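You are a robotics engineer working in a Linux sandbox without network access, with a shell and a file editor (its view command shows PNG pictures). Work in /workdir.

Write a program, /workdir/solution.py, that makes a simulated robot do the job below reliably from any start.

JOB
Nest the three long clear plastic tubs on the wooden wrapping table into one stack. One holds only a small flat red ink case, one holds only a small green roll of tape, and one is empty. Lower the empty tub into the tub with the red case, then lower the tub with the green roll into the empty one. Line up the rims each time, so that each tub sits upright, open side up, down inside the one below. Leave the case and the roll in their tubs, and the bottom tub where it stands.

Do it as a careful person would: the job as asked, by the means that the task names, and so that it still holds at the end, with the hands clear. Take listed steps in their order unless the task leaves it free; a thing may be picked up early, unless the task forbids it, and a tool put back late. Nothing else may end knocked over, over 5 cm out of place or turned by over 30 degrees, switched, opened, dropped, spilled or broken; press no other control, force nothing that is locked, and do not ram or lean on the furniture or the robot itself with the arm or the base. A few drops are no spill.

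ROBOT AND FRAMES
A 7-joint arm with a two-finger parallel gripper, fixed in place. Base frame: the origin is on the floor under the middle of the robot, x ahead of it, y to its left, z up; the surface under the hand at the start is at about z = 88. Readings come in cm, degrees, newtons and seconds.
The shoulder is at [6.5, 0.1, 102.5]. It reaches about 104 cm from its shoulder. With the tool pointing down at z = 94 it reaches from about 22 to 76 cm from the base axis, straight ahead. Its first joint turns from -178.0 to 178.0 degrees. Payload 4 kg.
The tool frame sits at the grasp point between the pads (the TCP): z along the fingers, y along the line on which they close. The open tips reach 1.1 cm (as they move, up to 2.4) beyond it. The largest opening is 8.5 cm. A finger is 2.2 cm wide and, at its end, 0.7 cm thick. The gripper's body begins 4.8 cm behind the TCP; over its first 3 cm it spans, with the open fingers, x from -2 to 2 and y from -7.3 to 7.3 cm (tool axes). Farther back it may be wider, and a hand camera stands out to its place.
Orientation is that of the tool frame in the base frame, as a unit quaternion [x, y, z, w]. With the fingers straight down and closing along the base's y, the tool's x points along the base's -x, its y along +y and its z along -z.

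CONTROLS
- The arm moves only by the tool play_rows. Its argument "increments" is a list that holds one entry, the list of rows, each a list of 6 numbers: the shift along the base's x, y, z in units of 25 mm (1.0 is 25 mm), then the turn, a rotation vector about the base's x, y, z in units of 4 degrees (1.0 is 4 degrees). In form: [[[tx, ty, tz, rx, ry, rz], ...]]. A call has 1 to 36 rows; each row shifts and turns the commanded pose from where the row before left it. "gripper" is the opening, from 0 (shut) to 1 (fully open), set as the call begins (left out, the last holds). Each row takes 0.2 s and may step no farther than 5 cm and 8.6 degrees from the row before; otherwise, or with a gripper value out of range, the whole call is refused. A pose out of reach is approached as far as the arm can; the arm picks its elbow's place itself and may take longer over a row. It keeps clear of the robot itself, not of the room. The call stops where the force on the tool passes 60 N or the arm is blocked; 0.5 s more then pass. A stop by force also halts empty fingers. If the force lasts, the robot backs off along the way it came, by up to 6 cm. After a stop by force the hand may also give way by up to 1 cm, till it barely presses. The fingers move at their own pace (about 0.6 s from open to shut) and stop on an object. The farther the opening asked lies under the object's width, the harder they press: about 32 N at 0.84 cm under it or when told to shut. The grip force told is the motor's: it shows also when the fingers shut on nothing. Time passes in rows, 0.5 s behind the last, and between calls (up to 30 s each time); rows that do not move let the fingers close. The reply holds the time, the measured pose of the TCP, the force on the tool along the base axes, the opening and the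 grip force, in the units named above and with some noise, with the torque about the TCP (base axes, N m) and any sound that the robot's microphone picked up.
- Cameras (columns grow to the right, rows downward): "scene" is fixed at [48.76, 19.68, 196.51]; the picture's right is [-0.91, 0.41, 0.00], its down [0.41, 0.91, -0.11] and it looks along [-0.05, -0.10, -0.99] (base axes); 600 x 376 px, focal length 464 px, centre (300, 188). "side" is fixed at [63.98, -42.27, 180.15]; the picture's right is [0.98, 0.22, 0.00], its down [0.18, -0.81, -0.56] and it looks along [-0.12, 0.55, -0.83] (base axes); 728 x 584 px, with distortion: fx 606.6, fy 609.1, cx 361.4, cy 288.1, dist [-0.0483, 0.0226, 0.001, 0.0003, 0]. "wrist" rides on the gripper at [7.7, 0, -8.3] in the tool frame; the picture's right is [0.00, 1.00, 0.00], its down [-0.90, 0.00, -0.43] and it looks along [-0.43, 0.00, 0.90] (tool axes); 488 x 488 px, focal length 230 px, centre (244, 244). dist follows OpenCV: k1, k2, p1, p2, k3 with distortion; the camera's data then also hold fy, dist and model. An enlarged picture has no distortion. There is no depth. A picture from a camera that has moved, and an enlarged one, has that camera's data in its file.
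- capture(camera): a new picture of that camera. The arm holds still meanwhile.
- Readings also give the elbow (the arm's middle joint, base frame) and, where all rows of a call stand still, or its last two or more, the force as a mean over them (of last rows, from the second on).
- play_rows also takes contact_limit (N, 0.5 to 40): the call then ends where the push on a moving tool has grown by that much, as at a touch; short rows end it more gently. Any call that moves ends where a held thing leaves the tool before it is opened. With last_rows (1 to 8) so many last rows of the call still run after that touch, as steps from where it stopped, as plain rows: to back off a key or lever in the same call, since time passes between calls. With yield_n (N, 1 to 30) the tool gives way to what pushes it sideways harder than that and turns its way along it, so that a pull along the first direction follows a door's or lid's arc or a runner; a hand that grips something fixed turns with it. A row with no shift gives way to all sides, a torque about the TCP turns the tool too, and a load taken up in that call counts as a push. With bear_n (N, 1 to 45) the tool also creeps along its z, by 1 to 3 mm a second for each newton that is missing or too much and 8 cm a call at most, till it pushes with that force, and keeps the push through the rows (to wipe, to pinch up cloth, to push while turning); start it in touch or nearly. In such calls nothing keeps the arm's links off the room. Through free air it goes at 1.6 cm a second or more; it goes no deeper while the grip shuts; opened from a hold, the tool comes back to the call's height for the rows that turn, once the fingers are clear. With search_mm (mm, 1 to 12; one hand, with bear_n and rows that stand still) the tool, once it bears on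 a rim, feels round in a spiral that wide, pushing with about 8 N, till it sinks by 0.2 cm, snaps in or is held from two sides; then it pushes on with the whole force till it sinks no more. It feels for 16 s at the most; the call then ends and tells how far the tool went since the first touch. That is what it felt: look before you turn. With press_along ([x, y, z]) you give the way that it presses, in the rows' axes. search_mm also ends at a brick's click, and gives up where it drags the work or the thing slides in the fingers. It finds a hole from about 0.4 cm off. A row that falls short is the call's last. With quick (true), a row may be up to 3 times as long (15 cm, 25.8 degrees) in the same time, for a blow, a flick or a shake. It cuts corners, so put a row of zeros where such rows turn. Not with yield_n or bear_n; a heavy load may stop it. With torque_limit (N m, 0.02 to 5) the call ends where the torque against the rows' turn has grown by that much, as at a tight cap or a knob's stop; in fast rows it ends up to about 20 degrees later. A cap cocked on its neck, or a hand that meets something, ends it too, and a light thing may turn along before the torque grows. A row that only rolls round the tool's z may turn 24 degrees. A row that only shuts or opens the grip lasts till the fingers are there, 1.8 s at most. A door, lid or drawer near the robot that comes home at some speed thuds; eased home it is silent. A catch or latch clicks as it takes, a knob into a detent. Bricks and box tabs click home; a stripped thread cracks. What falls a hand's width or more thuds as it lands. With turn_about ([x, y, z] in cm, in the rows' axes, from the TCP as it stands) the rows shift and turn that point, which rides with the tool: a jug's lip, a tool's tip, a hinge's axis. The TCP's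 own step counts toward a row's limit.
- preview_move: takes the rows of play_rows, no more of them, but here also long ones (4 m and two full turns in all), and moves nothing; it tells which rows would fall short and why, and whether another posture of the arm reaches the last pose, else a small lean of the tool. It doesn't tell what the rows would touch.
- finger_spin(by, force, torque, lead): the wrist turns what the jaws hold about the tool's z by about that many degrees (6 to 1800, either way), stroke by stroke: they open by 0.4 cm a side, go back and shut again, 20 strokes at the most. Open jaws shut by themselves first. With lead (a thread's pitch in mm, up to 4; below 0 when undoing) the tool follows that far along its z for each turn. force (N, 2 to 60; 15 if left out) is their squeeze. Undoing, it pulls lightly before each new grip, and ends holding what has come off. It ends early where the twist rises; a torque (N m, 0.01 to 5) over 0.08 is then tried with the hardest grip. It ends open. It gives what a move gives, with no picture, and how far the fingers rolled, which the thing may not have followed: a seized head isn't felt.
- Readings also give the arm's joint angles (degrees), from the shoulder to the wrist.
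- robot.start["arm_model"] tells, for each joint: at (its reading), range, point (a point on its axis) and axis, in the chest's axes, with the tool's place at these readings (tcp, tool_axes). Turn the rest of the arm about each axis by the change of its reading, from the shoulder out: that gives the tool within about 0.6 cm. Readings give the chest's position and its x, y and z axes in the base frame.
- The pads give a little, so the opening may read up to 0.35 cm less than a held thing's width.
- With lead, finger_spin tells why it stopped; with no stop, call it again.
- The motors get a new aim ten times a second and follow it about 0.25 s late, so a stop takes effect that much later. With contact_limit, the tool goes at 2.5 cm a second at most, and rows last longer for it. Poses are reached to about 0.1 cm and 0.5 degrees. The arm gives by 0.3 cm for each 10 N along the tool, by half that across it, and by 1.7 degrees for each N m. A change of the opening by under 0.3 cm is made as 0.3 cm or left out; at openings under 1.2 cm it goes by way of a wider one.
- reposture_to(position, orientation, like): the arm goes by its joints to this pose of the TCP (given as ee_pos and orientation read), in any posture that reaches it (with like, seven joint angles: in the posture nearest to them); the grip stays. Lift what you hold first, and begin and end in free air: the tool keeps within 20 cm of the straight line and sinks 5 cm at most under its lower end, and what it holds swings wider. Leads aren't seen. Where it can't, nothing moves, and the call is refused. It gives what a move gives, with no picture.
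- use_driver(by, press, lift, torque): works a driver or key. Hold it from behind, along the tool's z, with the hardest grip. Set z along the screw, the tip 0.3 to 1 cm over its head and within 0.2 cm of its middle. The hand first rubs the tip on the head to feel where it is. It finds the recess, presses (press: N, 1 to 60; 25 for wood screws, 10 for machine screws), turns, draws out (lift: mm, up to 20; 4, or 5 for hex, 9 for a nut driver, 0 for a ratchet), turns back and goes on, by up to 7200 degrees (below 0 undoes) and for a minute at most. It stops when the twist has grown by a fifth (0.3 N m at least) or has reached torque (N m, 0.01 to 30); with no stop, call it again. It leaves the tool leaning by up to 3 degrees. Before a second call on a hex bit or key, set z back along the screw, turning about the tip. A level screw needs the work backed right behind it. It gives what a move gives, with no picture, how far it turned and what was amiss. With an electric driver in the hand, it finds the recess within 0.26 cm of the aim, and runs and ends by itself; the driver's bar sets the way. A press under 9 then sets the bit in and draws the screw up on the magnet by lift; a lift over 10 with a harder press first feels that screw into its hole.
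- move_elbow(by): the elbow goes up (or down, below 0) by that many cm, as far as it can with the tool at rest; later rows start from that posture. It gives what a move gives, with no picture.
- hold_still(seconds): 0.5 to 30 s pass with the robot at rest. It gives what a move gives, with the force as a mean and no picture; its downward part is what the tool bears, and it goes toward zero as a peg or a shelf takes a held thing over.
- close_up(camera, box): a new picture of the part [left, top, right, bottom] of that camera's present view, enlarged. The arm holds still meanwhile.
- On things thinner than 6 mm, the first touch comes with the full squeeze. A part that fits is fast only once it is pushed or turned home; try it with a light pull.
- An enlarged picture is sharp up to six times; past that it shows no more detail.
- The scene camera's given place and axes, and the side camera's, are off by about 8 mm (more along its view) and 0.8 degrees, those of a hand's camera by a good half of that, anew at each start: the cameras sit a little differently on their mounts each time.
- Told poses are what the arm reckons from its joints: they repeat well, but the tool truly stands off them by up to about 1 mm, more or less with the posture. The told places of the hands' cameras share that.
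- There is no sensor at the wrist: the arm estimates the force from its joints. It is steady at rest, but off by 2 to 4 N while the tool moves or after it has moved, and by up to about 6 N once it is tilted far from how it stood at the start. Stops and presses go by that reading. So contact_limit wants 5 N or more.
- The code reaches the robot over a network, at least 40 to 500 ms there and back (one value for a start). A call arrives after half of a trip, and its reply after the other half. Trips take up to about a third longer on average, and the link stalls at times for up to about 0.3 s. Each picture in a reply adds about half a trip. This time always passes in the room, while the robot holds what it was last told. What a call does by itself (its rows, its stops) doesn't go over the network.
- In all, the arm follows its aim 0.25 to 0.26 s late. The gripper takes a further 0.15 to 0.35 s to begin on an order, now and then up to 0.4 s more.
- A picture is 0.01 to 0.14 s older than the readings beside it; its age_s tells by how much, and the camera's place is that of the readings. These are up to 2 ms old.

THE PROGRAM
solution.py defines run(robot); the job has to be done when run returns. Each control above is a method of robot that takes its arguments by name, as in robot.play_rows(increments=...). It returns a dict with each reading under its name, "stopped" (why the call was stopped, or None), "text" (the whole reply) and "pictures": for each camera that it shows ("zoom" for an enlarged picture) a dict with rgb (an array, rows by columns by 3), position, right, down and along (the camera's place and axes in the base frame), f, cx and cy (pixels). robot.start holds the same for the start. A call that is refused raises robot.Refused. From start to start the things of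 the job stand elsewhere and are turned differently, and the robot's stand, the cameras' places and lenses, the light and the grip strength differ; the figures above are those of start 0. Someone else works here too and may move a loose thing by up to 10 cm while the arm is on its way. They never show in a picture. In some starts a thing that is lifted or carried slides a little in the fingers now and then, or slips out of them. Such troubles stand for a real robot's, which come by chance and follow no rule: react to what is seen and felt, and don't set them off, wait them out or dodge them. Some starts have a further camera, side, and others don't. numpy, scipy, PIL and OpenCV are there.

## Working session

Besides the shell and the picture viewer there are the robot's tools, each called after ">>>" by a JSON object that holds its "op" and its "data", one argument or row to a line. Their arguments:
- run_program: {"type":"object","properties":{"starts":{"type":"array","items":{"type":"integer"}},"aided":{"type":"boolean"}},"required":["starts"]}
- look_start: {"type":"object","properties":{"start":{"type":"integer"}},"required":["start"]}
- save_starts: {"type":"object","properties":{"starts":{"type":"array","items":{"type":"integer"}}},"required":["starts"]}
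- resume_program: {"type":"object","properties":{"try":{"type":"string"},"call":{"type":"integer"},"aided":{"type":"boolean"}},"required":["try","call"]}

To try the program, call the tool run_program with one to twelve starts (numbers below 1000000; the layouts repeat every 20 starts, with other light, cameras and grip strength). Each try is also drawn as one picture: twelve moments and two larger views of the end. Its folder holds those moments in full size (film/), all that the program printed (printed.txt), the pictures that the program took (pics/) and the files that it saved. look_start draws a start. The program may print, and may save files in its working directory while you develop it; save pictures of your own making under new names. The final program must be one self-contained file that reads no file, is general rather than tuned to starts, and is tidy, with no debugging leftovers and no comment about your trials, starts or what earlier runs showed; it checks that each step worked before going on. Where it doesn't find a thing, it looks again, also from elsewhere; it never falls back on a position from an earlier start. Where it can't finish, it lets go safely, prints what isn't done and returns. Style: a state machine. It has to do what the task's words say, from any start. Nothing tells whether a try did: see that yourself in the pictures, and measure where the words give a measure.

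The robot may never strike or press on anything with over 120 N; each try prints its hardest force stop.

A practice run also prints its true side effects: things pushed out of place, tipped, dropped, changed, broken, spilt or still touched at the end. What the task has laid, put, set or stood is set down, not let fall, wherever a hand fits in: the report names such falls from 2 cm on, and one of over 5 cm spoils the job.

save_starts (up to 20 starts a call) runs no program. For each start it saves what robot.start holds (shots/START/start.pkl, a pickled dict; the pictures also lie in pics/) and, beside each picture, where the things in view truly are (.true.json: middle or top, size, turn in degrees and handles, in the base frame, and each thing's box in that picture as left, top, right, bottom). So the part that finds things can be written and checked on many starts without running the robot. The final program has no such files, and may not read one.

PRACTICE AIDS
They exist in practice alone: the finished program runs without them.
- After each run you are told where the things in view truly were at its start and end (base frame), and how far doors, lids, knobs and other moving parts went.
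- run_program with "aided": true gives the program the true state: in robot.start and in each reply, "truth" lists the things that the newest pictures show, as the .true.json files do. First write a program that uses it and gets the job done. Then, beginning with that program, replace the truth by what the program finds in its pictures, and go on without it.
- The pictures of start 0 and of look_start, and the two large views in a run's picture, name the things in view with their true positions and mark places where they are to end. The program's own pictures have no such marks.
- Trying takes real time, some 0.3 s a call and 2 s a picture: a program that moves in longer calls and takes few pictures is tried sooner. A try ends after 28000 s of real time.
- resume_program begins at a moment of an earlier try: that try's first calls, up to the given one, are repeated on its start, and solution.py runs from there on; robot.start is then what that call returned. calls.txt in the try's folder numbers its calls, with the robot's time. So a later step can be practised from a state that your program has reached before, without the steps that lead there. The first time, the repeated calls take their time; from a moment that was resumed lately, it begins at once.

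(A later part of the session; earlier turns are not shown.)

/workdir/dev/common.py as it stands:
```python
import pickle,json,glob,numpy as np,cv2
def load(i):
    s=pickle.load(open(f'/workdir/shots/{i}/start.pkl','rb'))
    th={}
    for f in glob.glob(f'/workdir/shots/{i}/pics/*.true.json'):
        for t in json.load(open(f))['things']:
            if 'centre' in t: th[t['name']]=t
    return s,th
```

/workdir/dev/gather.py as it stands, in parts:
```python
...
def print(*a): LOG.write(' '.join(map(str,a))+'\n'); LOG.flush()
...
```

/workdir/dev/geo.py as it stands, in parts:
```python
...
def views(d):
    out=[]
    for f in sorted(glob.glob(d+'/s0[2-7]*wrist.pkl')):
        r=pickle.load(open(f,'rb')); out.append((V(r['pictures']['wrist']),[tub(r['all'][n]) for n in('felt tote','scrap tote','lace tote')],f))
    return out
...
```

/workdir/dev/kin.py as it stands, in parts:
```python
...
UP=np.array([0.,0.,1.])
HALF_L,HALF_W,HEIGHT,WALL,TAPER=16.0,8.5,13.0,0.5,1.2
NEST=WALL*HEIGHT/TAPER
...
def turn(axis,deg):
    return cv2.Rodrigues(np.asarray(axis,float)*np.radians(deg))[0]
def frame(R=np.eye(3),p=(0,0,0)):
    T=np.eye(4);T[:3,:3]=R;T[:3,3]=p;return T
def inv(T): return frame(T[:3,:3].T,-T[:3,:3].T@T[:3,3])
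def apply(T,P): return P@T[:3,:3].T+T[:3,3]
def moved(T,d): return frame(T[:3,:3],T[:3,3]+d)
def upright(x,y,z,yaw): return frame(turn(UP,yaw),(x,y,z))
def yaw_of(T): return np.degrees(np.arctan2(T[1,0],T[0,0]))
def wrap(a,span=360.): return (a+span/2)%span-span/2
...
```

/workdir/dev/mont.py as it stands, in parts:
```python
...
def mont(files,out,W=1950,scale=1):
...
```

```bash
cd /workdir/dev; cat > see.py <<'E'
from kin import *
TABLE_Z=88.0
RIM_Z=TABLE_Z+HEIGHT
# ---- vision
# Edges that run round a tub: offset from the wall's top outline, corner radius, height over
# the rim, and whether the picture gets milkier (+1) or clearer (-1) across them outward.
RIM = (0.82, 4.69, 0.0, -1)
RIM_INSIDE = (0.2, 4.4, -0.2, 1)
RIB = (0.41, 4.47, -3.05, -1)
RIB_INSIDE = (-0.2, 4.1, -3.35, 1)
FLOOR = (-2.22, 3.06, -12.8, 1)


class Outline:
    """Sample points on one edge of a tub, with their outward normals."""

    def __init__(self, edge, rise=0.0, spacing=1.0):
        grow, radius, z, self.sign = edge
        self.is_floor = edge is FLOOR
        angles = np.radians([0, 30, 60, 90])
        arc = np.array([HALF_L, HALF_W]) + grow - radius + radius * np.c_[np.cos(angles), np.sin(angles)]
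        half = np.vstack([arc, arc[::-1] * [-1, 1]])
        vertices = np.vstack([half, -half])
        points, normals = [], []
        for a, b in zip(vertices, np.roll(vertices, -1, axis=0)):
            length = np.linalg.norm(b - a)
            count = max(1, round(length / spacing))
            for t in (np.arange(count) + 0.5) / count:
                points.append([*(a + t * (b - a)), z + rise])
                normals.append([(b - a)[1] / length, (a - b)[0] / length, 0])
        self.points, self.normals = np.array(points), np.array(normals)

    def facing(self, eye):
        """Which points show their usual contrast from this place in the tub's frame."""
        above = eye[2] - self.points[:, 2]
        outside = ((eye - self.points) * self.normals).sum(1)
        return (above > 1) & ((outside < 0.03 * above) | (not self.is_floor))


def stack_outlines(count, spacing=1.0, ribs=False):
    """The edges of so many nested tubs on the table, in the frame of the lowest."""
    edges = [Outline(FLOOR, 0, spacing)] + [Outline(RIM, i * NEST, spacing) for i in range(count)]
    if ribs:
        edges += [Outline(e, (count - 1) * NEST, spacing) for e in (RIM_INSIDE, RIB, RIB_INSIDE)]
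    return edges


def nudge(change):
    """The small motion given by three shifts (cm) and a rotation vector (degrees)."""
    return frame(turn(change[3:], 1), change[:3])


class Mount:
    """How far a camera truly sits off its told pose."""

    def __init__(self, shift, angle):
        self.change = np.zeros(6)
        self.spread = np.array([shift, shift, 1.5 * shift, angle, angle, angle])


class Body:
    """A tub or a stack whose pose is fitted; it turns about the pivot, a point of its own."""

    def __init__(self, outlines, guess, spread, pivot=(0, 0, 0)):
        self.outlines, self.guess, self.spread = outlines, guess, np.array(spread, float)
        self.pivot = np.array(pivot, float)
        self.change = np.zeros(6)

    @property
    def pose(self):
        return self.guess @ frame(p=self.pivot) @ nudge(self.change) @ frame(p=-self.pivot)


class View:
    """One picture. Clear plastic shows in it as 'milk': blue gained over the wood's red."""

    def __init__(self, picture, mount, fingers=False):
        self.rgb = picture["rgb"].astype(np.float32)
        self.mount, self.focal = mount, picture["f"]
        self.centre = np.array([picture["cx"], picture["cy"]]) - 0.5
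        axes = np.column_stack([picture[k] for k in ("right", "down", "along")])
        self.told = frame(Rot.from_matrix(axes).as_matrix(), picture["position"])
        self.milk = cv2.GaussianBlur(self.rgb[..., 2] - 0.5 * self.rgb[..., 0], (0, 0), 0.8)
        self.usable = np.zeros(self.milk.shape, np.float32)
        self.usable[3:-3, 3:-3] = 1
        if fingers:
            rows = np.arange(len(self.milk))[:, None]
            dark = (self.rgb.max(2) < 60) & (rows > self.centre[1])
            self.usable[np.maximum.accumulate(cv2.dilate(dark.astype(np.uint8), np.ones((9, 9))), axis=0) > 0] = 0

    @property
    def pose(self):
        return self.told @ nudge(self.mount.change)

    def local(self, points):
        return apply(inv(self.pose), points)

    def pixels(self, points):
        q = self.local(points)
        return np.where(q[..., 2:] > 1, self.centre + self.focal * q[..., :2] / np.maximum(q[..., 2:], 1), -99)


def sample(image, pixels):
    pixels = pixels.astype(np.float32)
    return cv2.remap(image, pixels[..., 0], pixels[..., 1], cv2.INTER_LINEAR)


def search(view, outlines, centre, reach, yaws, cell=0.4):
    """How well the outlines fit at each place of a square on the table: best score and its yaw."""
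    span, pad = int(reach / cell), int(20 / cell)
    steps = np.arange(-span - pad, span + pad + 1) * cell
    x, y = np.meshgrid(centre[0] + steps, centre[1] + steps)
    size = 2 * span + 1
    scores = np.zeros((len(yaws), size, size), np.float32)
    for outline in outlines:
        pixels = view.pixels(np.dstack([x, y, np.full_like(x, RIM_Z + outline.points[0, 2])]))
        flat = cv2.GaussianBlur(sample(view.milk, pixels), (0, 0), 0.8)
        gy, gx = np.gradient(outline.sign * flat)
        slope = np.hypot(gx, gy) + 1e-3
        strength = slope / (slope + 3) * cv2.erode(sample(view.usable, pixels), np.ones((3, 3)))
        gx, gy = gx / slope, gy / slope
        answers = {}
        for score, yaw in zip(scores, yaws):
            spin = turn(UP, yaw)
            places = np.rint(outline.points @ spin.T / cell).astype(int) + pad
            normals = outline.normals @ spin.T
            headings = np.rint(np.degrees(np.arctan2(normals[:, 1], normals[:, 0])) / 6).astype(int) % 60
            for (i, j, _), heading in zip(places, headings):
                if heading not in answers:
                    agree = np.maximum(gx * math.cos(math.radians(6 * heading)) + gy * math.sin(math.radians(6 * heading)), 0)
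                    answers[heading] = strength * agree ** 6
                score += answers[heading][j:j + size, i:i + size]
    scores /= sum(len(outline.points) for outline in outlines)
    inner = slice(pad, pad + size)
    return x[inner, inner], y[inner, inner], scores.max(0), np.asarray(yaws)[scores.argmax(0)]


def candidates(view, outlines, centre, reach, yaws, count, least=0.15):
    """The best-fitting standing poses that don't overlap, with their scores."""
    x, y, score, yaw = search(view, outlines, centre, reach, yaws)
    found = []
    while len(found) < count and score.max() > least:
        k = np.unravel_index(score.argmax(), score.shape)
        pose = upright(x[k], y[k], RIM_Z, yaw[k])
        found.append((score[k], pose))
        q = np.abs(apply(inv(pose), np.dstack([x, y, x * 0 + RIM_Z])))
        score[(q[..., 0] < HALF_L + 6) & (q[..., 1] < HALF_W + 6)] = 0
    return found


Edges = namedtuple("Edges", "view body points pixels normals scale shown")


def match(view, body, reach):
    """For each point of the body's outlines, the nearest fitting edge within reach (cm)."""
    pose = body.pose
    eye = apply(inv(pose), view.pose[:3, 3])
    picks = [outline.facing(eye) for outline in body.outlines]
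    points = np.vstack([o.points[k] for o, k in zip(body.outlines, picks)])
    outward = np.vstack([o.normals[k] for o, k in zip(body.outlines, picks)])
    sign = np.concatenate([np.full(k.sum(), o.sign) for o, k in zip(body.outlines, picks)])
    pixels = view.pixels(apply(pose, points))
    shown = sample(view.usable, pixels[None])[0] > 0.99 if len(points) else np.zeros(0, bool)
    points, outward, sign, pixels = points[shown], outward[shown], sign[shown], pixels[shown]
    if not len(points):
        return Edges(view, body, points, pixels, pixels, np.zeros(0), 0)
    along = view.pixels(apply(pose, points + 0.05 * np.cross(UP, outward))) - pixels
    along /= np.linalg.norm(along, axis=1, keepdims=True) + 1e-9
    normals = np.c_[along[:, 1], -along[:, 0]]
    normals *= np.sign(((view.pixels(apply(pose, points + 0.05 * outward)) - pixels) * normals).sum(1))[:, None]
    scale = view.focal / view.local(apply(pose, points))[:, 2]
    step = np.maximum(reach * scale / 12, 0.25)
    width = np.maximum(step, 1.0)
    offsets = np.arange(-13, 14) * step[:, None]
    line = pixels[:, None] + offsets[..., None] * normals[:, None]
    rise = sum(side * sample(view.milk, line + (side * width[:, None] * normals + slide * along)[:, None])
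               for side in (1, -1) for slide in (-2, 0, 2)) / 3 * sign[:, None]
    peak = (rise[:, 1:-1] >= rise[:, :-2]) & (rise[:, 1:-1] > rise[:, 2:]) & (rise[:, 1:-1] > 2.5)
    merit = peak * np.sqrt(np.abs(rise[:, 1:-1])) * (1 - 0.6 * (np.arange(-12, 13) / 12) ** 2)
    rows, best = np.arange(len(points)), merit.argmax(1) + 1
    before, top, after = rise[rows, best - 1], rise[rows, best], rise[rows, best + 1]
    offset = offsets[rows, best] + step * (after - before) / np.maximum(4 * top - 2 * before - 2 * after, 1e-6)
    ok = peak.any(1)
    return Edges(view, body, points[ok], (pixels + offset[:, None] * normals)[ok], normals[ok], scale[ok], len(points))


def misses(edges):
    """How far (pixels) the model lies off each matched edge."""
    return ((edges.view.pixels(apply(edges.body.pose, edges.points)) - edges.pixels) * edges.normals).sum(1)


def adjust(matches, unknowns, softness):
    """One robust Gauss-Newton step on the given bodies and mounts. Returns their uncertainty."""
    slots = {id(u): slice(6 * i, 6 * i + 6) for i, u in enumerate(unknowns)}
    prior = np.concatenate([u.spread for u in unknowns]) ** -2.0
    normal = np.diag(prior)
    pull = prior * np.concatenate([u.change for u in unknowns])
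    for edges in matches:
        view, body = edges.view, edges.body
        q = view.local(apply(body.pose, edges.points))
        slope = np.c_[edges.normals, -(edges.normals * q[:, :2]).sum(1) / q[:, 2]] * view.focal / q[:, 2:]
        jacobian = np.zeros((len(q), len(prior)))
        if id(view.mount) in slots:
            jacobian[:, slots[id(view.mount)]] = -np.c_[slope, np.radians(np.cross(q, slope))]
        if id(body) in slots:
            slope = slope @ view.pose[:3, :3].T @ body.pose[:3, :3]
            jacobian[:, slots[id(body)]] = np.c_[slope, np.radians(np.cross(edges.points - body.pivot, slope))]
        miss = misses(edges)
        noise = np.maximum(0.1 * edges.scale, 1.0)
        weight = 1 / (noise * 2) ** 2 / (1 + (miss / (noise * softness)) ** 2)
        normal += jacobian.T @ (weight[:, None] * jacobian)
        pull += jacobian.T @ (weight * miss)
    covariance = np.linalg.inv(normal)
    step = -covariance @ pull
    for u in unknowns:
        u.change = u.change + step[slots[id(u)]]
        u.doubt = np.sqrt(np.diag(covariance))[slots[id(u)]]


def fit(views, body, reaches=(0.9, 0.6, 0.4, 0.3)):
    """Pull the body onto the edges in the views. Returns the last matches."""
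    for reach in reaches:
        matches = [match(view, body, reach) for view in views]
        for _ in range(2):
            adjust(matches, [body], 4 * reach)
    return matches


def support(matches):
    """How many of the points in view lie on an edge, and which share of them that is."""
    hits = sum((np.abs(misses(e)) < np.maximum(0.1 * e.scale, 1.0)).sum() for e in matches)
    return hits, hits / max(1, sum(e.shown for e in matches))
E
sed -i '1a import math\nfrom collections import namedtuple' see.py
cat > t_search.py <<'E'
from see import *
from common import load
import time,pickle,glob,sys
def tub(t): return upright(*t['centre'][:2],t['centre'][2]+6.5,t['yaw'])
NAMES=('felt tote','scrap tote','lace tote')
co=stack_outlines(1,2.0); fo=stack_outlines(1)
for i in range(20):
    s,th=load(i)
    if i==1: th['scrap tote']=dict(centre=[48.2,20.2,94.5],yaw=42)
    v=View(s['pictures']['scene'],Mount(.8,.8)); t0=time.time()
    c=candidates(v,co,(35,15),60,np.arange(0,180,3.),6,least=.1)
    o=[]
    for sc,T in c:
        b=Body(fo,T,(3,3,1.5,1,1,5)); m=fit([v],b); h,fr=support(m); T=b.pose
        d=[(np.hypot(*(T[:2,3]-tub(th[n])[:2,3])),abs(wrap(yaw_of(T)-th[n]['yaw'],180)),n[0]) for n in NAMES]; d=min(d)
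        o.append(f"{sc:.2f}/{fr:.2f}"+(f" {d[2]}({d[0]:.1f},{d[1]:.0f})" if d[0]<8 else " --"))
    print(i,f'{time.time()-t0:.1f}s',' | '.join(o))
E
python3 t_search.py
```

```text
0 0.4s 0.77/1.00 f(0.6,0) | 0.72/0.99 l(0.5,0) | 0.67/0.89 s(0.5,0) | 0.25/0.26 -- | 0.24/0.39 -- | 0.24/0.53 --
1 0.3s 0.79/0.99 s(1.2,0) | 0.75/0.99 l(1.0,0) | 0.62/0.90 f(1.1,0) | 0.28/0.62 -- | 0.25/0.46 -- | 0.24/0.32 --
2 0.3s 0.70/0.99 f(1.4,1) | 0.54/0.79 s(1.6,1) | 0.54/0.81 l(1.2,0) | 0.29/0.35 -- | 0.28/0.46 -- | 0.27/0.29 --
3 0.3s 0.72/1.00 f(1.3,0) | 0.58/0.87 s(1.3,0) | 0.44/0.80 l(1.3,1) | 0.30/0.42 -- | 0.27/0.25 -- | 0.25/0.35 --
4 0.3s 0.76/0.99 f(1.0,0) | 0.67/0.99 s(1.1,0) | 0.49/0.65 l(1.5,0) | 0.26/0.35 -- | 0.26/0.27 -- | 0.23/0.28 --
5 0.3s 0.76/1.00 f(1.3,0) | 0.42/0.77 l(1.3,0) | 0.39/0.48 s(2.1,0) | 0.27/0.29 -- | 0.26/0.33 -- | 0.25/0.38 --
6 0.3s 0.77/1.00 f(0.1,1) | 0.54/0.86 s(0.2,0) | 0.47/0.81 l(0.4,1) | 0.29/0.33 -- | 0.29/0.41 -- | 0.27/0.24 --
7 0.3s 0.81/0.99 f(0.3,0) | 0.53/0.68 l(1.3,1) | 0.36/0.53 s(0.3,0) | 0.30/0.41 -- | 0.28/0.27 -- | 0.27/0.33 --
8 0.3s 0.76/1.00 s(1.0,0) | 0.61/0.97 l(1.0,0) | 0.55/0.85 f(1.8,0) | 0.25/0.29 -- | 0.22/0.17 -- | 0.21/0.29 --
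9 0.3s 0.72/0.94 f(0.7,0) | 0.62/0.77 s(0.6,0) | 0.33/0.56 l(0.6,0) | 0.28/0.26 -- | 0.27/0.29 -- | 0.26/0.46 --
10 0.3s 0.67/0.95 l(2.2,0) | 0.64/0.95 f(1.2,0) | 0.59/0.88 s(2.1,0) | 0.29/0.41 -- | 0.24/0.32 -- | 0.23/0.25 --
11 0.3s 0.76/1.00 f(1.0,0) | 0.54/0.80 s(1.3,0) | 0.42/0.79 l(1.1,1) | 0.37/0.33 -- | 0.24/0.25 -- | 0.23/0.37 --
12 0.3s 0.78/0.96 s(1.2,1) | 0.64/0.91 f(1.6,1) | 0.48/1.00 l(0.8,1) | 0.30/0.37 -- | 0.25/0.24 -- | 0.23/0.21 --
13 0.3s 0.70/0.92 f(0.8,0) | 0.61/0.78 s(0.6,0) | 0.36/0.58 l(0.9,0) | 0.30/0.62 -- | 0.28/0.34 -- | 0.26/0.47 --
14 0.3s 0.77/0.96 f(1.2,0) | 0.70/0.93 s(1.2,1) | 0.70/0.96 l(1.1,0) | 0.28/0.36 -- | 0.23/0.29 -- | 0.23/0.32 --
15 0.3s 0.66/1.00 l(1.0,0) | 0.66/0.93 s(0.8,0) | 0.51/0.86 f(1.5,1) | 0.27/0.27 -- | 0.27/0.28 -- | 0.26/0.30 --
16 0.3s 0.74/1.00 s(0.2,0) | 0.61/0.89 l(0.4,0) | 0.61/0.78 f(1.6,0) | 0.28/0.29 -- | 0.28/0.27 -- | 0.24/0.30 --
17 0.3s 0.73/0.98 s(0.4,0) | 0.68/0.93 f(0.5,0) | 0.67/1.00 l(0.2,0) | 0.29/0.14 -- | 0.28/0.30 -- | 0.22/0.38 --
18 0.3s 0.67/0.94 s(1.0,1) | 0.62/0.91 f(1.2,1) | 0.54/1.00 l(0.6,1) | 0.27/0.40 -- | 0.26/0.39 -- | 0.25/0.50 --
19 0.3s 0.74/0.96 s(1.5,1) | 0.50/0.99 l(1.0,1) | 0.50/0.95 f(2.2,1) | 0.26/0.31 -- | 0.22/0.30 -- | 0.20/0.28 --
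```

```bash
cd /workdir/dev; cat > t_bundle.py <<'E'
from see import *
import time,pickle,glob,sys
def tub(t): return upright(*t['centre'][:2],t['centre'][2]+6.5,t['yaw'])
NAMES=('felt tote','scrap tote','lace tote')
co=stack_outlines(1,2.0); fo=stack_outlines(1,ribs=len(sys.argv)>1)
def calib(d,verbose=False):
    M={'wrist':Mount(.4,.45),'scene':Mount(.8,.8),'side':Mount(.8,.8)}
    rs=[pickle.load(open(f,'rb')) for f in sorted(glob.glob(d+'/s0[1-6]*.pkl'))]
    vs=[View(p,M[k],k=='wrist') for r in rs for k,p in r['pictures'].items()]
    del vs[1]
    tr=[tub(rs[-1]['all'][n]) for n in NAMES]
    bodies=[Body(fo,T@upright(*np.random.randn(2),0,np.random.randn()),(3,3,.01,.01,.01,5)) for T in tr]
    ms=[];log=[]
    for v in vs:
        for b in bodies:
            c=candidates(v,co,b.pose[:2,3],5,yaw_of(b.pose)+np.arange(-6,7,2.),1,least=.05)
            if not c: log.append('-');continue
            q=Body(fo,c[0][1],(3,3,1.,.7,.7,5)); m=fit([v],q); h,fr=support(m); log.append(f'{c[0][0]:.2f}/{fr:.2f}/{h}')
            if c[0][0]>.35 and fr>.6: ms.append(m[0]._replace(body=b)); log[-1]+='*'
        log.append('|')
    un=bodies+list(M.values())
    for soft in (30,10,3,1.5): adjust(ms,un,soft)
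    for reach in (.4,.3):
        ms=[match(e.view,e.body,reach) for e in ms]
        for _ in range(2): adjust(ms,un,1.2)
    if verbose: print('   ',' '.join(log))
    return M,bodies,tr,ms
if __name__=='__main__':
  for d in sorted(glob.glob('/workdir/runs/008_*'))+['/workdir/runs/007_start1']:
    t0=time.time(); M,bodies,tr,ms=calib(d,True)
    print(d[-8:],f'{time.time()-t0:.1f}s',[(tuple((b.pose[:2,3]-T[:2,3]).round(2).tolist()),round(float(wrap(yaw_of(b.pose)-yaw_of(T))),1)) for b,T in zip(bodies,tr)],M['wrist'].change.round(2),round(support(ms)[1],2))
E
python3 t_bundle.py; python3 t_bundle.py ribs | grep start
```

```text
    0.67/0.88/115* 0.62/0.86/115* 0.60/0.96/128* | 0.11/0.48/13 0.74/0.98/164* 0.22/0.87/61 | 0.36/0.97/92* 0.63/0.99/152* 0.06/0.59/13 | - 0.20/0.56/45 0.60/0.98/137* | 0.70/0.99/155* 0.18/0.98/56 - |
_start10 0.3s [((-0.21, 0.05), -0.4), ((-0.11, -0.03), 0.0), ((-0.21, -0.2), 0.0)] [-0.13  0.32  0.15  0.23  0.55  0.18] 0.94
    0.74/1.00/168* 0.48/0.81/112* 0.42/0.80/109* | 0.07/0.39/15 0.74/0.97/161* 0.30/0.98/85 | 0.34/0.74/65 0.59/0.96/149* 0.09/0.32/9 | - 0.28/0.97/71 0.58/1.00/135* | 0.72/0.97/159* 0.22/1.00/57 - |
_start11 0.3s [((0.16, -0.15), 0.3), ((0.24, 0.07), 0.3), ((0.12, 0.12), -0.1)] [ 0.15 -0.1   0.17  0.36 -0.16  0.06] 0.93
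    0.71/0.97/154* 0.65/0.96/161* 0.54/0.82/112* | 0.17/0.73/22 0.64/0.92/152* 0.29/0.99/90 | 0.34/0.91/77 0.56/0.94/144* 0.10/0.21/10 | - 0.28/0.93/68 0.53/0.99/132* | 0.62/0.95/147* 0.27/0.97/63 - |
8_start2 0.3s [((-0.16, -0.16), 0.4), ((-0.08, -0.09), 0.2), ((-0.09, -0.03), 0.0)] [ 0.18  0.14  0.52 -0.17  0.05  0.38] 0.92
    0.73/0.99/144* 0.69/0.99/142* 0.42/0.78/107* | - 0.71/0.94/157* 0.28/1.00/85 | 0.20/0.41/31 0.67/1.00/155* 0.15/0.46/26 | - 0.33/0.98/79 0.49/0.99/134* | 0.59/0.99/142* 0.15/0.98/46 - |
8_start3 0.3s [((-0.14, -0.12), 0.1), ((-0.1, -0.15), -0.0), ((0.02, -0.12), -0.2)] [-0.09 -0.09 -0.16 -0.22 -0.15  0.1 ] 0.96
    0.78/0.97/137* 0.71/1.00/168* 0.66/0.89/125* | 0.13/0.22/8 0.65/0.98/158* 0.29/1.00/73 | 0.31/0.98/91 0.63/0.99/145* 0.12/0.97/31 | - 0.31/0.99/70 0.56/0.99/134* | 0.65/0.97/154* 0.26/0.99/70 0.06/0.79/11 |
8_start4 0.3s [((-0.15, 0.1), 0.0), ((-0.12, 0.07), 0.0), ((-0.14, 0.07), 0.0)] [-0.05 -0.13 -0.26  0.42  0.07 -0.08] 0.96
    0.77/1.00/168* 0.49/0.63/87* 0.43/0.75/103* | - 0.68/0.96/160* 0.26/1.00/78 | 0.15/0.74/35 0.56/0.98/152* 0.17/0.90/46 | - 0.33/0.97/85 0.52/0.93/127* | 0.68/0.96/146* 0.11/1.00/26 - |
8_start5 0.3s [((-0.11, -0.05), -0.0), ((-0.15, 0.03), -0.2), ((-0.13, -0.01), -0.3)] [-0.25  0.56 -0.01 -0.35 -0.09 -0.04] 0.9
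    0.76/1.00/168* 0.68/1.00/139* 0.47/0.81/111* | 0.06/0.60/6 0.76/0.97/162* 0.30/1.00/80 | 0.27/0.94/72 0.63/0.99/156* 0.12/0.17/9 | - 0.33/0.97/74 0.57/0.97/134* | 0.71/0.96/162* 0.24/1.00/73 0.06/0.70/16 |
8_start6 0.3s [((-0.1, -0.01), -0.2), ((-0.07, 0.04), -0.0), ((-0.14, -0.01), -0.0)] [0.1  0.5  0.62 0.23 0.23 0.18] 0.96
    0.63/0.86/115* 0.48/0.56/74 0.54/0.73/95* | - 0.64/0.93/155* 0.28/0.93/85 | 0.16/0.62/40 0.56/0.83/134* 0.24/0.74/37 | 0.07/1.00/15 0.41/0.94/95* 0.57/0.95/138* | 0.62/0.94/137* 0.17/0.94/47 0.09/0.28/5 |
8_start7 0.3s [((0.04, 0.12), -0.1), ((0.05, 0.01), -0.4), ((-0.01, -0.04), 0.2)] [-0.04  0.01 -0.07 -0.21 -0.3  -0.01] 0.89
    0.56/0.88/115* 0.69/1.00/135* 0.59/0.96/124* | - 0.76/0.97/162* 0.31/0.99/76 | 0.18/0.96/55 0.66/0.99/158* 0.13/0.95/39 | - 0.32/1.00/81 0.52/0.98/135* | 0.70/0.98/158* 0.15/0.95/41 - |
8_start8 0.3s [((0.03, 0.01), -0.4), ((0.08, 0.03), -0.1), ((-0.0, 0.02), -0.3)] [-0.12  0.15 -0.32  0.05  0.01 -0.28] 0.94
    0.76/0.94/125* 0.68/0.95/136* 0.45/0.83/115* | - 0.70/0.96/160* 0.26/1.00/81 | 0.19/0.87/52 0.68/0.99/153* 0.15/0.44/27 | - 0.34/0.99/84 0.49/0.93/127* | 0.67/0.93/148* 0.12/0.98/41 - |
8_start9 0.3s [((-0.02, -0.09), -0.2), ((-0.08, -0.11), 0.1), ((0.02, -0.13), 0.6)] [-0.24  0.22 -0.31  0.36  0.11  0.28] 0.93
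    0.62/0.90/118* 0.79/0.99/153* 0.73/0.99/132* | - 0.62/0.92/154* 0.29/0.95/83 | 0.21/0.54/39 0.51/0.98/158* 0.18/0.54/32 | - 0.27/0.98/89 0.48/0.94/135* | 0.60/0.96/153* 0.11/0.35/17 - |
7_start1 0.3s [((0.11, 0.02), -0.1), ((0.04, -0.04), 0.2), ((0.06, 0.0), 0.2)] [ 0.34  0.31 -0.84  0.4  -0.03  0.03] 0.94
_start10 0.4s [((-0.2, 0.04), -0.4), ((-0.11, -0.03), 0.1), ((-0.2, -0.17), 0.1)] [-0.2   0.38  0.14  0.29  0.68  0.16] 0.83
_start11 0.3s [((0.16, -0.16), 0.4), ((0.24, 0.07), 0.4), ((0.14, 0.13), -0.0)] [ 0.15 -0.07  0.18  0.4  -0.12 -0.06] 0.84
8_start2 0.3s [((-0.16, -0.16), 0.4), ((-0.08, -0.09), 0.3), ((-0.1, -0.03), 0.1)] [ 0.17  0.18  0.51 -0.14  0.07  0.3 ] 0.76
8_start3 0.3s [((-0.17, -0.1), 0.1), ((-0.1, -0.15), 0.0), ((0.0, -0.12), -0.2)] [-0.12 -0.07 -0.16 -0.2  -0.12  0.11] 0.82
8_start4 0.3s [((-0.15, 0.1), 0.1), ((-0.12, 0.07), 0.1), ((-0.15, 0.06), 0.0)] [-0.04 -0.12 -0.26  0.41  0.05 -0.11] 0.84
8_start5 0.3s [((-0.13, -0.04), -0.0), ((-0.14, 0.03), -0.2), ((-0.14, -0.01), -0.3)] [-0.23  0.57 -0.01 -0.36 -0.12 -0.06] 0.8
8_start6 0.4s [((-0.09, -0.01), -0.2), ((-0.07, 0.03), -0.1), ((-0.13, 0.01), -0.1)] [0.09 0.54 0.63 0.28 0.23 0.2 ] 0.8
8_start7 0.3s [((0.05, 0.14), -0.1), ((0.05, 0.02), -0.4), ((0.02, -0.03), 0.2)] [-0.05  0.08 -0.06 -0.12 -0.32  0.03] 0.8
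8_start8 0.3s [((0.03, -0.0), -0.4), ((0.08, 0.03), -0.0), ((0.02, 0.01), -0.3)] [-0.1   0.16 -0.32  0.05 -0.   -0.32] 0.86
8_start9 0.3s [((-0.02, -0.08), -0.3), ((-0.08, -0.11), -0.0), ((0.02, -0.12), 0.5)] [-0.26  0.25 -0.3   0.41  0.09  0.39] 0.82
7_start1 0.3s [((0.11, 0.02), -0.2), ((0.04, -0.04), 0.1), ((0.07, 0.01), 0.2)] [ 0.34  0.37 -0.83  0.47 -0.05  0.12] 0.82
```

```bash
cd /workdir/dev; cat > t_held.py <<'E'
from t_bundle import *
import re
HELD=[Outline(e) for e in (RIM,RIM_INSIDE,RIB,RIB_INSIDE)]
def held(views,tool,G):
    nominal=tool@inv(G); side=np.sign(G[1,3]); best=None
    for slide in (0,.8,1.6,2.4,3.2):
      for pitch in (0,):
        b=Body(HELD,nominal,(.3,.12,2,2,2.5,.5),G[:3,3]); b.change[:]=[0,-side*slide*TAPER/HEIGHT,-slide,0,pitch,0]
        m=fit(views,b,(.6,.4,.3)); h,fr=support(m)
        sc=h-.5*((b.change/b.spread)**2).sum()
        if best is None or sc>best[0]: best=(sc,b,m)
    return best[1:]
def draw(e):
    a=e.view.rgb[...,::-1].astype(np.uint8).copy()
    for o in e.body.outlines:
        for p in e.view.pixels(apply(e.body.pose,o.points)): cv2.circle(a,tuple(np.rint(p).astype(int)),1,(255,0,0),-1)
    for p,m,s in zip(e.pixels,misses(e),e.scale):
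        if abs(m)<max(1,.1*s): cv2.circle(a,tuple(np.rint(p).astype(int)),1,(0,255,0),-1)
    return a
if __name__=='__main__':
  ims=[]
  for d in sorted(glob.glob('/workdir/runs/008_*'))+['/workdir/runs/007_start1']:
    M,bodies,tr,ms=calib(d); off=np.mean([b.pose[:3,3]-T[:3,3] for b,T in zip(bodies,tr)],0)
    fs=sorted(glob.glob(d+'/s*.pkl'))
    for i,f in enumerate(fs):
        if not re.search('(lift|hover)_wrist',f): continue
        r=pickle.load(open(f,'rb')); rs=pickle.load(open(fs[i-1] if 'scene' in fs[i-1] else fs[i-2],'rb'))
        if r.get('G') is None: continue
        vw=View(r['pictures']['wrist'],M['wrist'],True); vs=View(rs['pictures']['zoom'],M['scene'])
        nom=r['tool']@inv(r['G']); n=min(NAMES,key=lambda n:np.linalg.norm(r['all'][n]['centre']-apply(nom,np.array([0,0,-6.5])))); t=r['all'][n]
        e0=apply(inv(nom),t['centre']+off)+[0,0,6.5]; out=f"{d[-7:]} {f.split('/')[-1][:8]} true{e0.round(1)} t{t['tilt']}"
        for vv in ([vw,vs],[vw],[vs]):
            t0=time.time(); b,m=held(vv,r['tool'],r['G'])
            e=apply(inv(b.pose),t['centre']+off)+[0,0,6.5]
            out+=f" | {e.round(1)} r{b.change[3]:.1f} p{b.change[4]:.1f} {support(m)[0]} {support(m)[1]:.2f}"
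            if len(vv)==2 and 'start10' in d: ims+=[draw(x) for x in m]
        print(out.replace('  ',' ').replace('  ',' '))
  from mont import mont; mont(ims,'a.png',W=2200)
E
time python3 t_held.py
```

```text
start10 s11_lift true[-0.1 -0.1 0. ] t0 | [-0.3 -0. 0.3] r0.1 p-0.2 309 0.70 | [-0.2 -0. 0.2] r0.1 p-0.0 63 0.76 | [-0.3 -0. 0.4] r0.0 p-0.2 244 0.69
start10 s14_hove true[-0.2 0.1 -0.1] t0 | [-0. 0.1 0.1] r0.3 p-0.3 321 0.73 | [-0. 0. -0.2] r0.2 p0.9 58 0.70 | [0. 0.1 0.2] r0.3 p-0.1 278 0.78
start10 s21_lift true[-0.1 -0.1 -0.4] t0 | [-0.1 0.2 -0. ] r-0.6 p-0.8 269 0.61 | [ 0.1 0.1 -0.3] r0.5 p1.5 56 0.64 | [-0.1 0.1 0.1] r-0.4 p-0.3 224 0.63
start10 s24_hove true[-0.2 -0.1 -1.7] t1 | [-0.1 0.1 0.1] r0.0 p-1.1 312 0.66 | [-0.2 0. 0. ] r-0.5 p-0.6 64 0.54 | [-0.2 0.1 -0. ] r0.4 p-1.4 249 0.70
start11 s11_lift true[ 0.3 0.7 -18.6] t0 | [ -0.7 0.6 -15.5] r-0.0 p-3.3 64 0.13 | [ 0.1 0.4 -15.2] r0.6 p-0.4 27 0.20 | [ 0.4 0.4 -14.3] r0.8 p0.0 43 0.12
start11 s18_lift true[0. 0.3 0.1] t0 | [-0.2 0.1 0. ] r0.2 p-0.0 295 0.67 | [ 0.2 0.1 -0.6] r0.3 p1.3 64 0.78 | [-0.2 0. -0. ] r0.4 p-0.8 240 0.67
start11 s21_hove true[ 0.1 0.1 -0.5] t1 | [-0.1 0. -0.1] r0.2 p-0.0 257 0.58 | [ 0.1 0.1 -0.4] r-0.4 p0.9 52 0.64 | [-0.1 0.1 -0.2] r0.1 p-0.5 211 0.59
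start11 s28_lift true[ 0.2 -0.4 -2.1] t0 | [-0. -0.1 -0. ] r0.3 p0.4 370 0.75 | [ 0.3 -0.2 -0.2] r0.6 p0.6 82 0.61 | [-0. -0.3 0.2] r0.6 p0.0 292 0.82
start11 s31_hove true[ 0.3 -0.3 -2.1] t0 | [0.1 0. 0. ] r0.2 p0.3 342 0.69 | [ 0.6 -0.3 -0.4] r1.7 p0.9 76 0.57 | [0.1 0. 0. ] r0.2 p0.2 258 0.72
_start2 s11_lift true[ 0. -0. -0.5] t1 | [-0. 0. -0.3] r-0.3 p0.5 219 0.50 | [ 0.2 -0.1 -0.6] r0.0 p1.3 61 0.76 | [ 0. 0.1 -0.4] r0.0 p0.9 206 0.58
_start2 s14_hove true[-0.1 0.1 -0.5] t0 | [ 0. -0. -0.1] r0.1 p0.1 307 0.70 | [ 0.1 0. -0.5] r-0.0 p1.6 52 0.64 | [-0. -0.1 -0.1] r0.3 p-0.0 260 0.73
_start2 s21_lift true[ -0. 2.5 -11.5] t0 | [-0.1 2.9 -8.1] r-0.9 p-1.6 70 0.14 | [ 0.2 2.4 -8.7] r0.7 p1.0 17 0.11 | [-0.1 2.7 -7.5] r-0.5 p-2.3 66 0.19
_start2 s28_lift true[-0.2 -0.2 -0.2] t0 | [-0.1 -0.1 -0.1] r-0.3 p-0.3 318 0.73 | [ 0.1 -0.2 -0.2] r1.0 p2.2 47 0.56 | [-0.1 -0.1 -0.1] r-0.3 p-0.6 291 0.82
_start2 s31_hove true[-0.3 -0.2 -0.8] t1 | [-0. -0. 0.] r-0.2 p-0.2 290 0.66 | [-0. -0.1 -0.1] r-0.1 p0.3 59 0.69 | [-0. -0. -0.] r-0.2 p-0.7 238 0.67
_start3 s11_lift true[-0.1 -0.2 0.1] t1 | [ 0.1 -0.1 0. ] r0.5 p0.2 246 0.56 | [ 0.2 -0.1 -0.3] r0.5 p1.4 48 0.58 | [ 0.1 -0.1 0. ] r0.2 p1.1 203 0.57
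_start3 s14_hove true[-0. -0.2 -0.8] t1 | [ 0. -0.1 0.1] r-0.5 p-1.2 286 0.64 | [ 0.2 -0.1 -0.3] r0.7 p2.7 52 0.49 | [ 0. -0.1 0.1] r-0.8 p-1.2 257 0.72
_start3 s21_lift true[-0.1 -0.1 -0. ] t0 | [-0.1 0. 0. ] r-0.3 p-0.1 334 0.76 | [ 0.2 -0.1 -0.7] r1.0 p2.2 59 0.71 | [-0.1 -0. 0.1] r-0.2 p-0.4 287 0.81
_start3 s24_hove true[-0.1 -0. -0. ] t0 | [-0. -0. 0.1] r-0.3 p-0.2 299 0.68 | [-0.1 -0. 0.2] r0.2 p-0.4 53 0.63 | [ 0. -0. 0.1] r-0.5 p-0.1 252 0.71
_start4 s11_lift true[-0.2 0. 0.2] t0 | [-0.1 -0. -0. ] r0.0 p0.5 218 0.54 | [-0.4 -0.1 2.2] r3.9 p-3.1 52 0.62 | [-0.1 0. 0.1] r-0.1 p0.1 188 0.53
_start4 s14_hove true[ 0. -0. 0.1] t1 | [ 0. -0. -0.1] r-0.3 p-0.2 297 0.74 | [-0. -0.2 -0.6] r1.8 p-0.9 30 0.73 | [ 0. -0. -0.] r-0.2 p-0.2 265 0.74
_start4 s21_lift true[ 0. 0.1 -0. ] t0 | [ 0. 0.1 -0. ] r-0.5 p-0.0 313 0.71 | [0.1 0.1 1.3] r-0.1 p0.5 64 0.51 | [ 0. 0.1 -0. ] r-0.6 p0.0 269 0.76
_start4 s24_hove true[ 0. 0.1 -0.1] t1 | [0.1 0.1 0. ] r-0.6 p0.2 309 0.70 | [-0. 0.1 0.1] r-0.5 p0.2 62 0.71 | [ 0. 0.1 -0. ] r-0.6 p-0.3 255 0.72
_start5 s13_lift true[-0.2 -0.1 -0. ] t0 | [ 0. -0.1 0.1] r0.5 p-0.3 281 0.64 | [ 0. 0. -0.4] r0.2 p1.8 63 0.78 | [ 0. -0.1 0. ] r0.2 p-0.5 238 0.67
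_start5 s16_hove true[-0.1 -0.1 -0.1] t0 | [-0.1 -0. 0. ] r-0.6 p0.4 308 0.70 | [ 0. -0.1 0.1] r1.0 p2.1 44 0.52 | [-0.1 -0.1 0.1] r-0.6 p0.2 271 0.76
_start5 s23_lift true[-0.1 0.1 -0. ] t0 | [-0.2 0.1 -0.1] r-0.5 p0.1 327 0.75 | [ 0.2 0.1 -0.5] r0.6 p1.5 46 0.57 | [-0.2 0. 0. ] r-0.3 p0.3 288 0.81
_start5 s26_hove true[-0.1 0. 0. ] t0 | [-0.1 -0. 0.1] r-0.3 p0.7 292 0.67 | [-0. 0. 0.3] r-0.1 p-0.3 50 0.60 | [-0.1 -0.1 0.1] r-0.4 p0.4 267 0.75
_start6 s11_lift true[-0. 0. 0.1] t0 | [-0.1 0.1 0. ] r-0.2 p0.2 275 0.64 | [ 0.1 -0.1 -0.2] r0.3 p0.6 54 0.70 | [-0.1 0.1 -0.1] r-0.4 p-0.5 247 0.69
_start6 s14_hove true[-0.1 -0. 0. ] t0 | [-0.1 -0. 0.1] r-0.5 p0.2 286 0.66 | [ 0. -0.1 -0. ] r0.3 p0.4 45 0.57 | [-0. -0. 0.1] r-0.5 p0.4 236 0.66
_start6 s21_lift true[-0.1 -0.1 -0.1] t0 | [-0.2 -0. -0.1] r-0.4 p-0.3 331 0.76 | [ 0.1 -0.1 1.4] r-0.3 p1.6 54 0.50 | [-0.2 -0. -0.1] r-0.5 p0.0 282 0.79
_start6 s24_hove true[-0.1 -0. -0.1] t0 | [-0.1 -0.1 0.2] r0.0 p0.6 309 0.71 | [-0.2 -0. 2.3] r0.2 p-0.6 53 0.41 | [-0.2 0. -0.1] r-0.7 p-0.3 268 0.75
_start7 s11_lift true[ 0. -0.1 -0.4] t0 | [0. 0. 0.] r-0.4 p-0.0 256 0.58 | [ 0.2 -0.1 -0.3] r0.7 p0.6 53 0.63 | [ 0.1 0. -0. ] r-0.7 p0.1 208 0.58
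_start7 s14_hove true[ 0.1 -0.2 -0.4] t1 | [ 0.2 -0. -0.1] r-0.6 p-0.3 290 0.66 | [ 0.4 -0.1 -0.6] r0.3 p1.3 47 0.58 | [ 0.1 -0.1 0.1] r-0.5 p-0.7 245 0.69
_start7 s21_lift true[ 0.1 -0.1 0.1] t0 | [ 0.1 -0. 0. ] r-0.4 p0.4 330 0.75 | [ 0.2 -0. 1.1] r-0.2 p1.4 54 0.50 | [ 0.1 -0.1 0.1] r-0.3 p0.2 284 0.80
_start7 s24_hove true[ 0.2 -0.1 -0.1] t0 | [ 0.1 -0.1 -0.1] r-0.6 p0.3 297 0.68 | [ 0.1 -0.1 -0.1] r-0.0 p0.7 46 0.55 | [ 0.1 -0.1 -0. ] r-0.7 p0.1 244 0.69
_start8 s11_lift true[ 0.1 -0.1 0. ] t0 | [ 0.1 0. -0.1] r0.1 p0.2 241 0.55 | [ 0.1 -0.1 -0. ] r0.3 p0.2 61 0.72 | [-0.1 -0.1 -0.3] r0.3 p-0.5 205 0.58
_start8 s14_hove true[ 0. -0.1 0. ] t0 | [-0.1 0. 0.1] r0.6 p0.2 279 0.63 | [ 0. -0.1 0. ] r0.4 p0.2 57 0.66 | [-0.1 -0.1 -0.1] r1.2 p-0.5 224 0.63
_start8 s21_lift true[-0. -0.2 0.2] t0 | [-0. -0. 0.1] r0.2 p0.1 284 0.68 | [ 0.1 -0.1 -0.1] r0.5 p0.6 53 0.64 | [-0.1 0. -0.1] r-0.4 p-0.4 228 0.69
_start8 s24_hove true[ 0. -0. 0.1] t0 | [-0.1 0.1 0.1] r0.3 p0.4 267 0.61 | [ 0. -0.1 0.2] r0.5 p-0.5 53 0.63 | [-0.2 -0. -0.2] r0.9 p-0.7 226 0.63
_start9 s11_lift true[-0.1 -0.1 0.1] t0 | [-0.1 0.1 0.1] r0.1 p0.7 283 0.64 | [-0. 0.1 -0. ] r-0.1 p1.0 61 0.71 | [-0.2 -0. -0.2] r0.5 p-0.0 217 0.61
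_start9 s14_hove true[-0.1 -0.2 0. ] t0 | [-0.1 0. 0. ] r-1.3 p0.7 282 0.64 | [ 0. -0. -0.2] r-0.1 p1.2 57 0.67 | [-0.1 -0. 0. ] r-1.4 p0.5 238 0.67
_start9 s21_lift true[-0.2 -0.2 0. ] t0 | [-0.2 0. -0. ] r-0.6 p-0.1 327 0.74 | [ 0.1 -0.1 -0.9] r0.1 p2.4 48 0.58 | [-0.2 -0.1 0.1] r-0.4 p0.2 286 0.80
_start9 s24_hove true[-0.2 -0.1 -0.1] t0 | [-0.2 -0.1 0.1] r-0.3 p0.9 293 0.66 | [-0.1 -0.1 -0. ] r-0.3 p0.7 63 0.73 | [-0.2 -0. -0. ] r-1.0 p0.5 247 0.69
_start1 s11_lift true[0.1 0.1 0.1] t0 | [ 0. -0.1 0.1] r0.1 p0.3 184 0.46 | [ 0.2 -0. -0. ] r-0.1 p-0.2 43 0.70 | [ 0.1 -0. 0.1] r0.2 p0.7 133 0.39
_start1 s14_hove true[-0.1 0. 0. ] t0 | [-0. 0. -0.] r0.5 p0.4 203 0.48 | [ 0. -0. -0.1] r-0.2 p-0.2 38 0.62 | [-0.1 0.1 0.1] r0.4 p0.3 176 0.49
_start1 s21_lift true[-0. -0.3 0.1] t0 | [-0. -0. 0.1] r-0.4 p-0.1 214 0.50 | [ 0.1 -0.1 -0.2] r0.3 p-0.1 48 0.72 | [ 0.1 0. -0. ] r-0.6 p0.2 181 0.51
_start1 s24_hove true[-0. -0.2 -0. ] t1 | [ 0. 0. -0.2] r0.4 p0.5 195 0.46 | [ 0.1 -0.1 -0.2] r0.0 p0.1 48 0.73 | [ 0.5 -0.1 -1. ] r-0.1 p2.1 159 0.45
real	0m7.728s
user	0m7.842s
sys	0m0.084s
```

```bash
cd /workdir/dev; cat > t_target.py <<'E'
from t_held import *
def locate(views,count,guess,reach=12):
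    co=stack_outlines(count,2.0); fo=stack_outlines(count)
    yaws=yaw_of(guess)+np.arange(-12,13,2.)
    cs=[c for v in views for c in candidates(v,co,guess[:2,3],reach,yaws,1,least=.03)]
    best=None
    for sc,T in cs:
        b=Body(fo,T,(3,3,.01,.01,.01,5)); m=fit(views,b); h,fr=support(m)
        if best is None or h>best[0]: best=(h,fr,sc,b)
    return best
for d in sorted(glob.glob('/workdir/runs/008_*'))+['/workdir/runs/007_start1']:
    M,bodies,tr,ms=calib(d); off=np.mean([b.pose[:3,3]-T[:3,3] for b,T in zip(bodies,tr)],0)
    fs=sorted(glob.glob(d+'/s*.pkl'));out=d[-7:]
    for i,f in enumerate(fs):
        tag=f.split('/')[-1].split('_',1)[1][:-4]
        if tag not in ('hover_wrist','stack_wrist','at_wrist','pre_wrist','above_scene'): continue
        r=pickle.load(open(f,'rb')); al=r['all']
        count=1+(abs(al['felt tote']['centre'][2]-99.9)<.3 and r.get('G') is None or al['lace tote']['centre'][2]>100)+(abs(al['lace tote']['centre'][2]-105.4)<.3 and tag=='stack_wrist')
        n='scrap tote'
        if tag in('at_wrist','pre_wrist'): n='felt tote' if count==1 else 'lace tote'; count=1
        sets=[[View(list(r['pictures'].values())[0],M[tag.split('_')[1]],'wrist' in tag)]]
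        if tag=='hover_wrist':
            rs=pickle.load(open(fs[i-1] if 'scene' in fs[i-1] else fs[i-2],'rb')); sets.append(sets[0]+[View(rs['pictures']['zoom'],M['scene'])])
        T=moved(tub(al[n]),off)
        for vv in sets:
            h,fr,sc,b=locate(vv,count,T@upright(*np.random.uniform(-6,6,2),0,np.random.uniform(-5,5)))
            e=inv(T)@b.pose
            out+=f"\n   {tag[:7]}{len(vv)} n{count} {sc:.2f} {h} {fr:.2f} ({e[0,3]:.1f},{e[1,3]:.1f},{yaw_of(e):.1f}) sd{b.doubt[[0,1,5]].round(2)}" if (fr<.7 or np.abs(e[:2,3]).max()>.25 or abs(yaw_of(e))>.9) else f" {tag[:2]}{len(vv)}n{count}:{h}/{fr:.2f}"
    print(out)
E
time python3 t_target.py
```

```text
start10 pr1n1:105/0.98 at1n1:44/1.00 ho1n1:92/0.98 ho2n1:199/0.88 ab1n1:102/0.77 st1n2:220/0.94 pr1n1:108/0.96 at1n1:48/1.00 ho1n2:111/0.86
   hover_w2 n2 0.33 207 0.59 (0.1,0.0,0.1) sd[0.04 0.03 0.2 ]
   above_s1 n2 0.45 109 0.49 (0.7,0.1,0.1) sd[0.07 0.03 0.24] st1n3:287/0.88
start11 pr1n1:103/1.00 at1n1:52/1.00 pr1n1:106/1.00 at1n1:51/1.00 ho1n1:88/0.95 ho2n1:174/0.75
   above_s1 n1 0.35 89 0.64 (-0.0,0.1,0.3) sd[0.04 0.03 0.21] st1n2:215/0.93 pr1n1:113/0.98 at1n1:52/1.00 ho1n2:127/0.94 ho2n2:274/0.75
   above_s1 n2 0.41 152 0.66 (0.0,0.1,-0.0) sd[0.03 0.02 0.16] st1n3:275/0.85
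_start2 pr1n1:113/0.95 at1n1:52/1.00 ho1n1:89/0.97 ho2n1:225/0.86 ab1n1:140/0.83 st1n2:184/0.88 pr1n1:114/0.99 at1n1:53/1.00 pr1n1:113/1.00 at1n1:50/1.00 ho1n2:128/0.87 ho2n2:327/0.81 ab1n2:214/0.83 st1n3:275/0.88
_start3 pr1n1:107/0.98 at1n1:50/1.00 ho1n1:88/0.96 ho2n1:215/0.91 ab1n1:128/0.90 st1n2:209/0.93 pr1n1:109/0.96 at1n1:50/1.00 ho1n2:109/0.85 ho2n2:311/0.86 ab1n2:194/0.83 st1n3:294/0.89
_start4 pr1n1:129/0.96 at1n1:52/0.93 ho1n1:99/0.90 ho2n1:228/0.82 ab1n1:152/0.90 st1n2:177/0.77 pr1n1:108/0.96 at1n1:52/1.00 ho1n2:114/0.90 ho2n2:321/0.83 ab1n2:201/0.78 st1n3:293/0.90
_start5 pr1n1:85/0.83 pr1n1:109/0.99 at1n1:47/1.00 ho1n1:84/0.97 ho2n1:177/0.78
   above_s1 n1 0.43 94 0.68 (-0.0,-0.0,-0.3) sd[0.03 0.03 0.23] st1n2:186/0.86 pr1n1:105/0.95 at1n1:47/1.00 ho1n2:113/0.84
   hover_w2 n2 0.28 189 0.52 (0.0,-0.0,0.5) sd[0.03 0.03 0.21]
   above_s1 n2 0.41 125 0.55 (-0.0,0.1,-0.1) sd[0.03 0.03 0.2 ] st1n3:275/0.84
_start6 pr1n1:106/0.95 at1n1:44/1.00 ho1n1:89/0.95 ho2n1:203/0.87 ab1n1:125/0.90 st1n2:205/0.92 pr1n1:108/0.97 at1n1:46/1.00 ho1n2:143/0.91 ho2n2:322/0.83 ab1n2:197/0.86 st1n2:111/0.93
_start7 pr1n1:109/0.98 at1n1:51/1.00 ho1n1:88/0.96 ho2n1:174/0.78 ab1n1:94/0.72 st1n2:193/0.85 pr1n1:100/0.88 at1n1:52/1.00 ho1n2:123/0.83
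   hover_w2 n2 0.32 244 0.66 (0.0,-0.0,0.4) sd[0.03 0.03 0.19]
   above_s1 n2 0.41 116 0.52 (0.0,-0.0,0.4) sd[0.04 0.03 0.23] st1n3:257/0.79
_start8 pr1n1:104/0.97 at1n1:49/1.00 ho1n1:87/0.98 ho2n1:190/0.84 ab1n1:107/0.79 st1n2:213/0.93 pr1n1:111/0.98 at1n1:50/1.00 ho1n2:122/0.93 ho2n2:251/0.71 ab1n2:170/0.76 st1n3:279/0.86
_start9 pr1n1:104/0.89 at1n1:48/1.00 ho1n1:87/0.98 ho2n1:212/0.91 ab1n1:128/0.90 st1n2:192/0.90 pr1n1:109/0.99 at1n1:48/1.00 ho1n2:117/0.89 ho2n2:284/0.78 ab1n2:176/0.76 st1n3:279/0.88
_start1 pr1n1:110/0.97 at1n1:56/1.00 ho1n1:95/0.92 ho2n1:216/0.85 ab1n1:116/0.76 st1n2:211/0.90 pr1n1:126/0.97 at1n1:55/1.00 ho1n2:151/0.85
   hover_w2 n2 0.40 278 0.67 (-0.0,-0.1,0.1) sd[0.03 0.02 0.17]
   above_s1 n2 0.43 134 0.55 (0.0,-0.1,0.1) sd[0.04 0.03 0.24] st1n3:280/0.86
real	0m11.865s
user	0m11.958s
sys	0m0.104s
```

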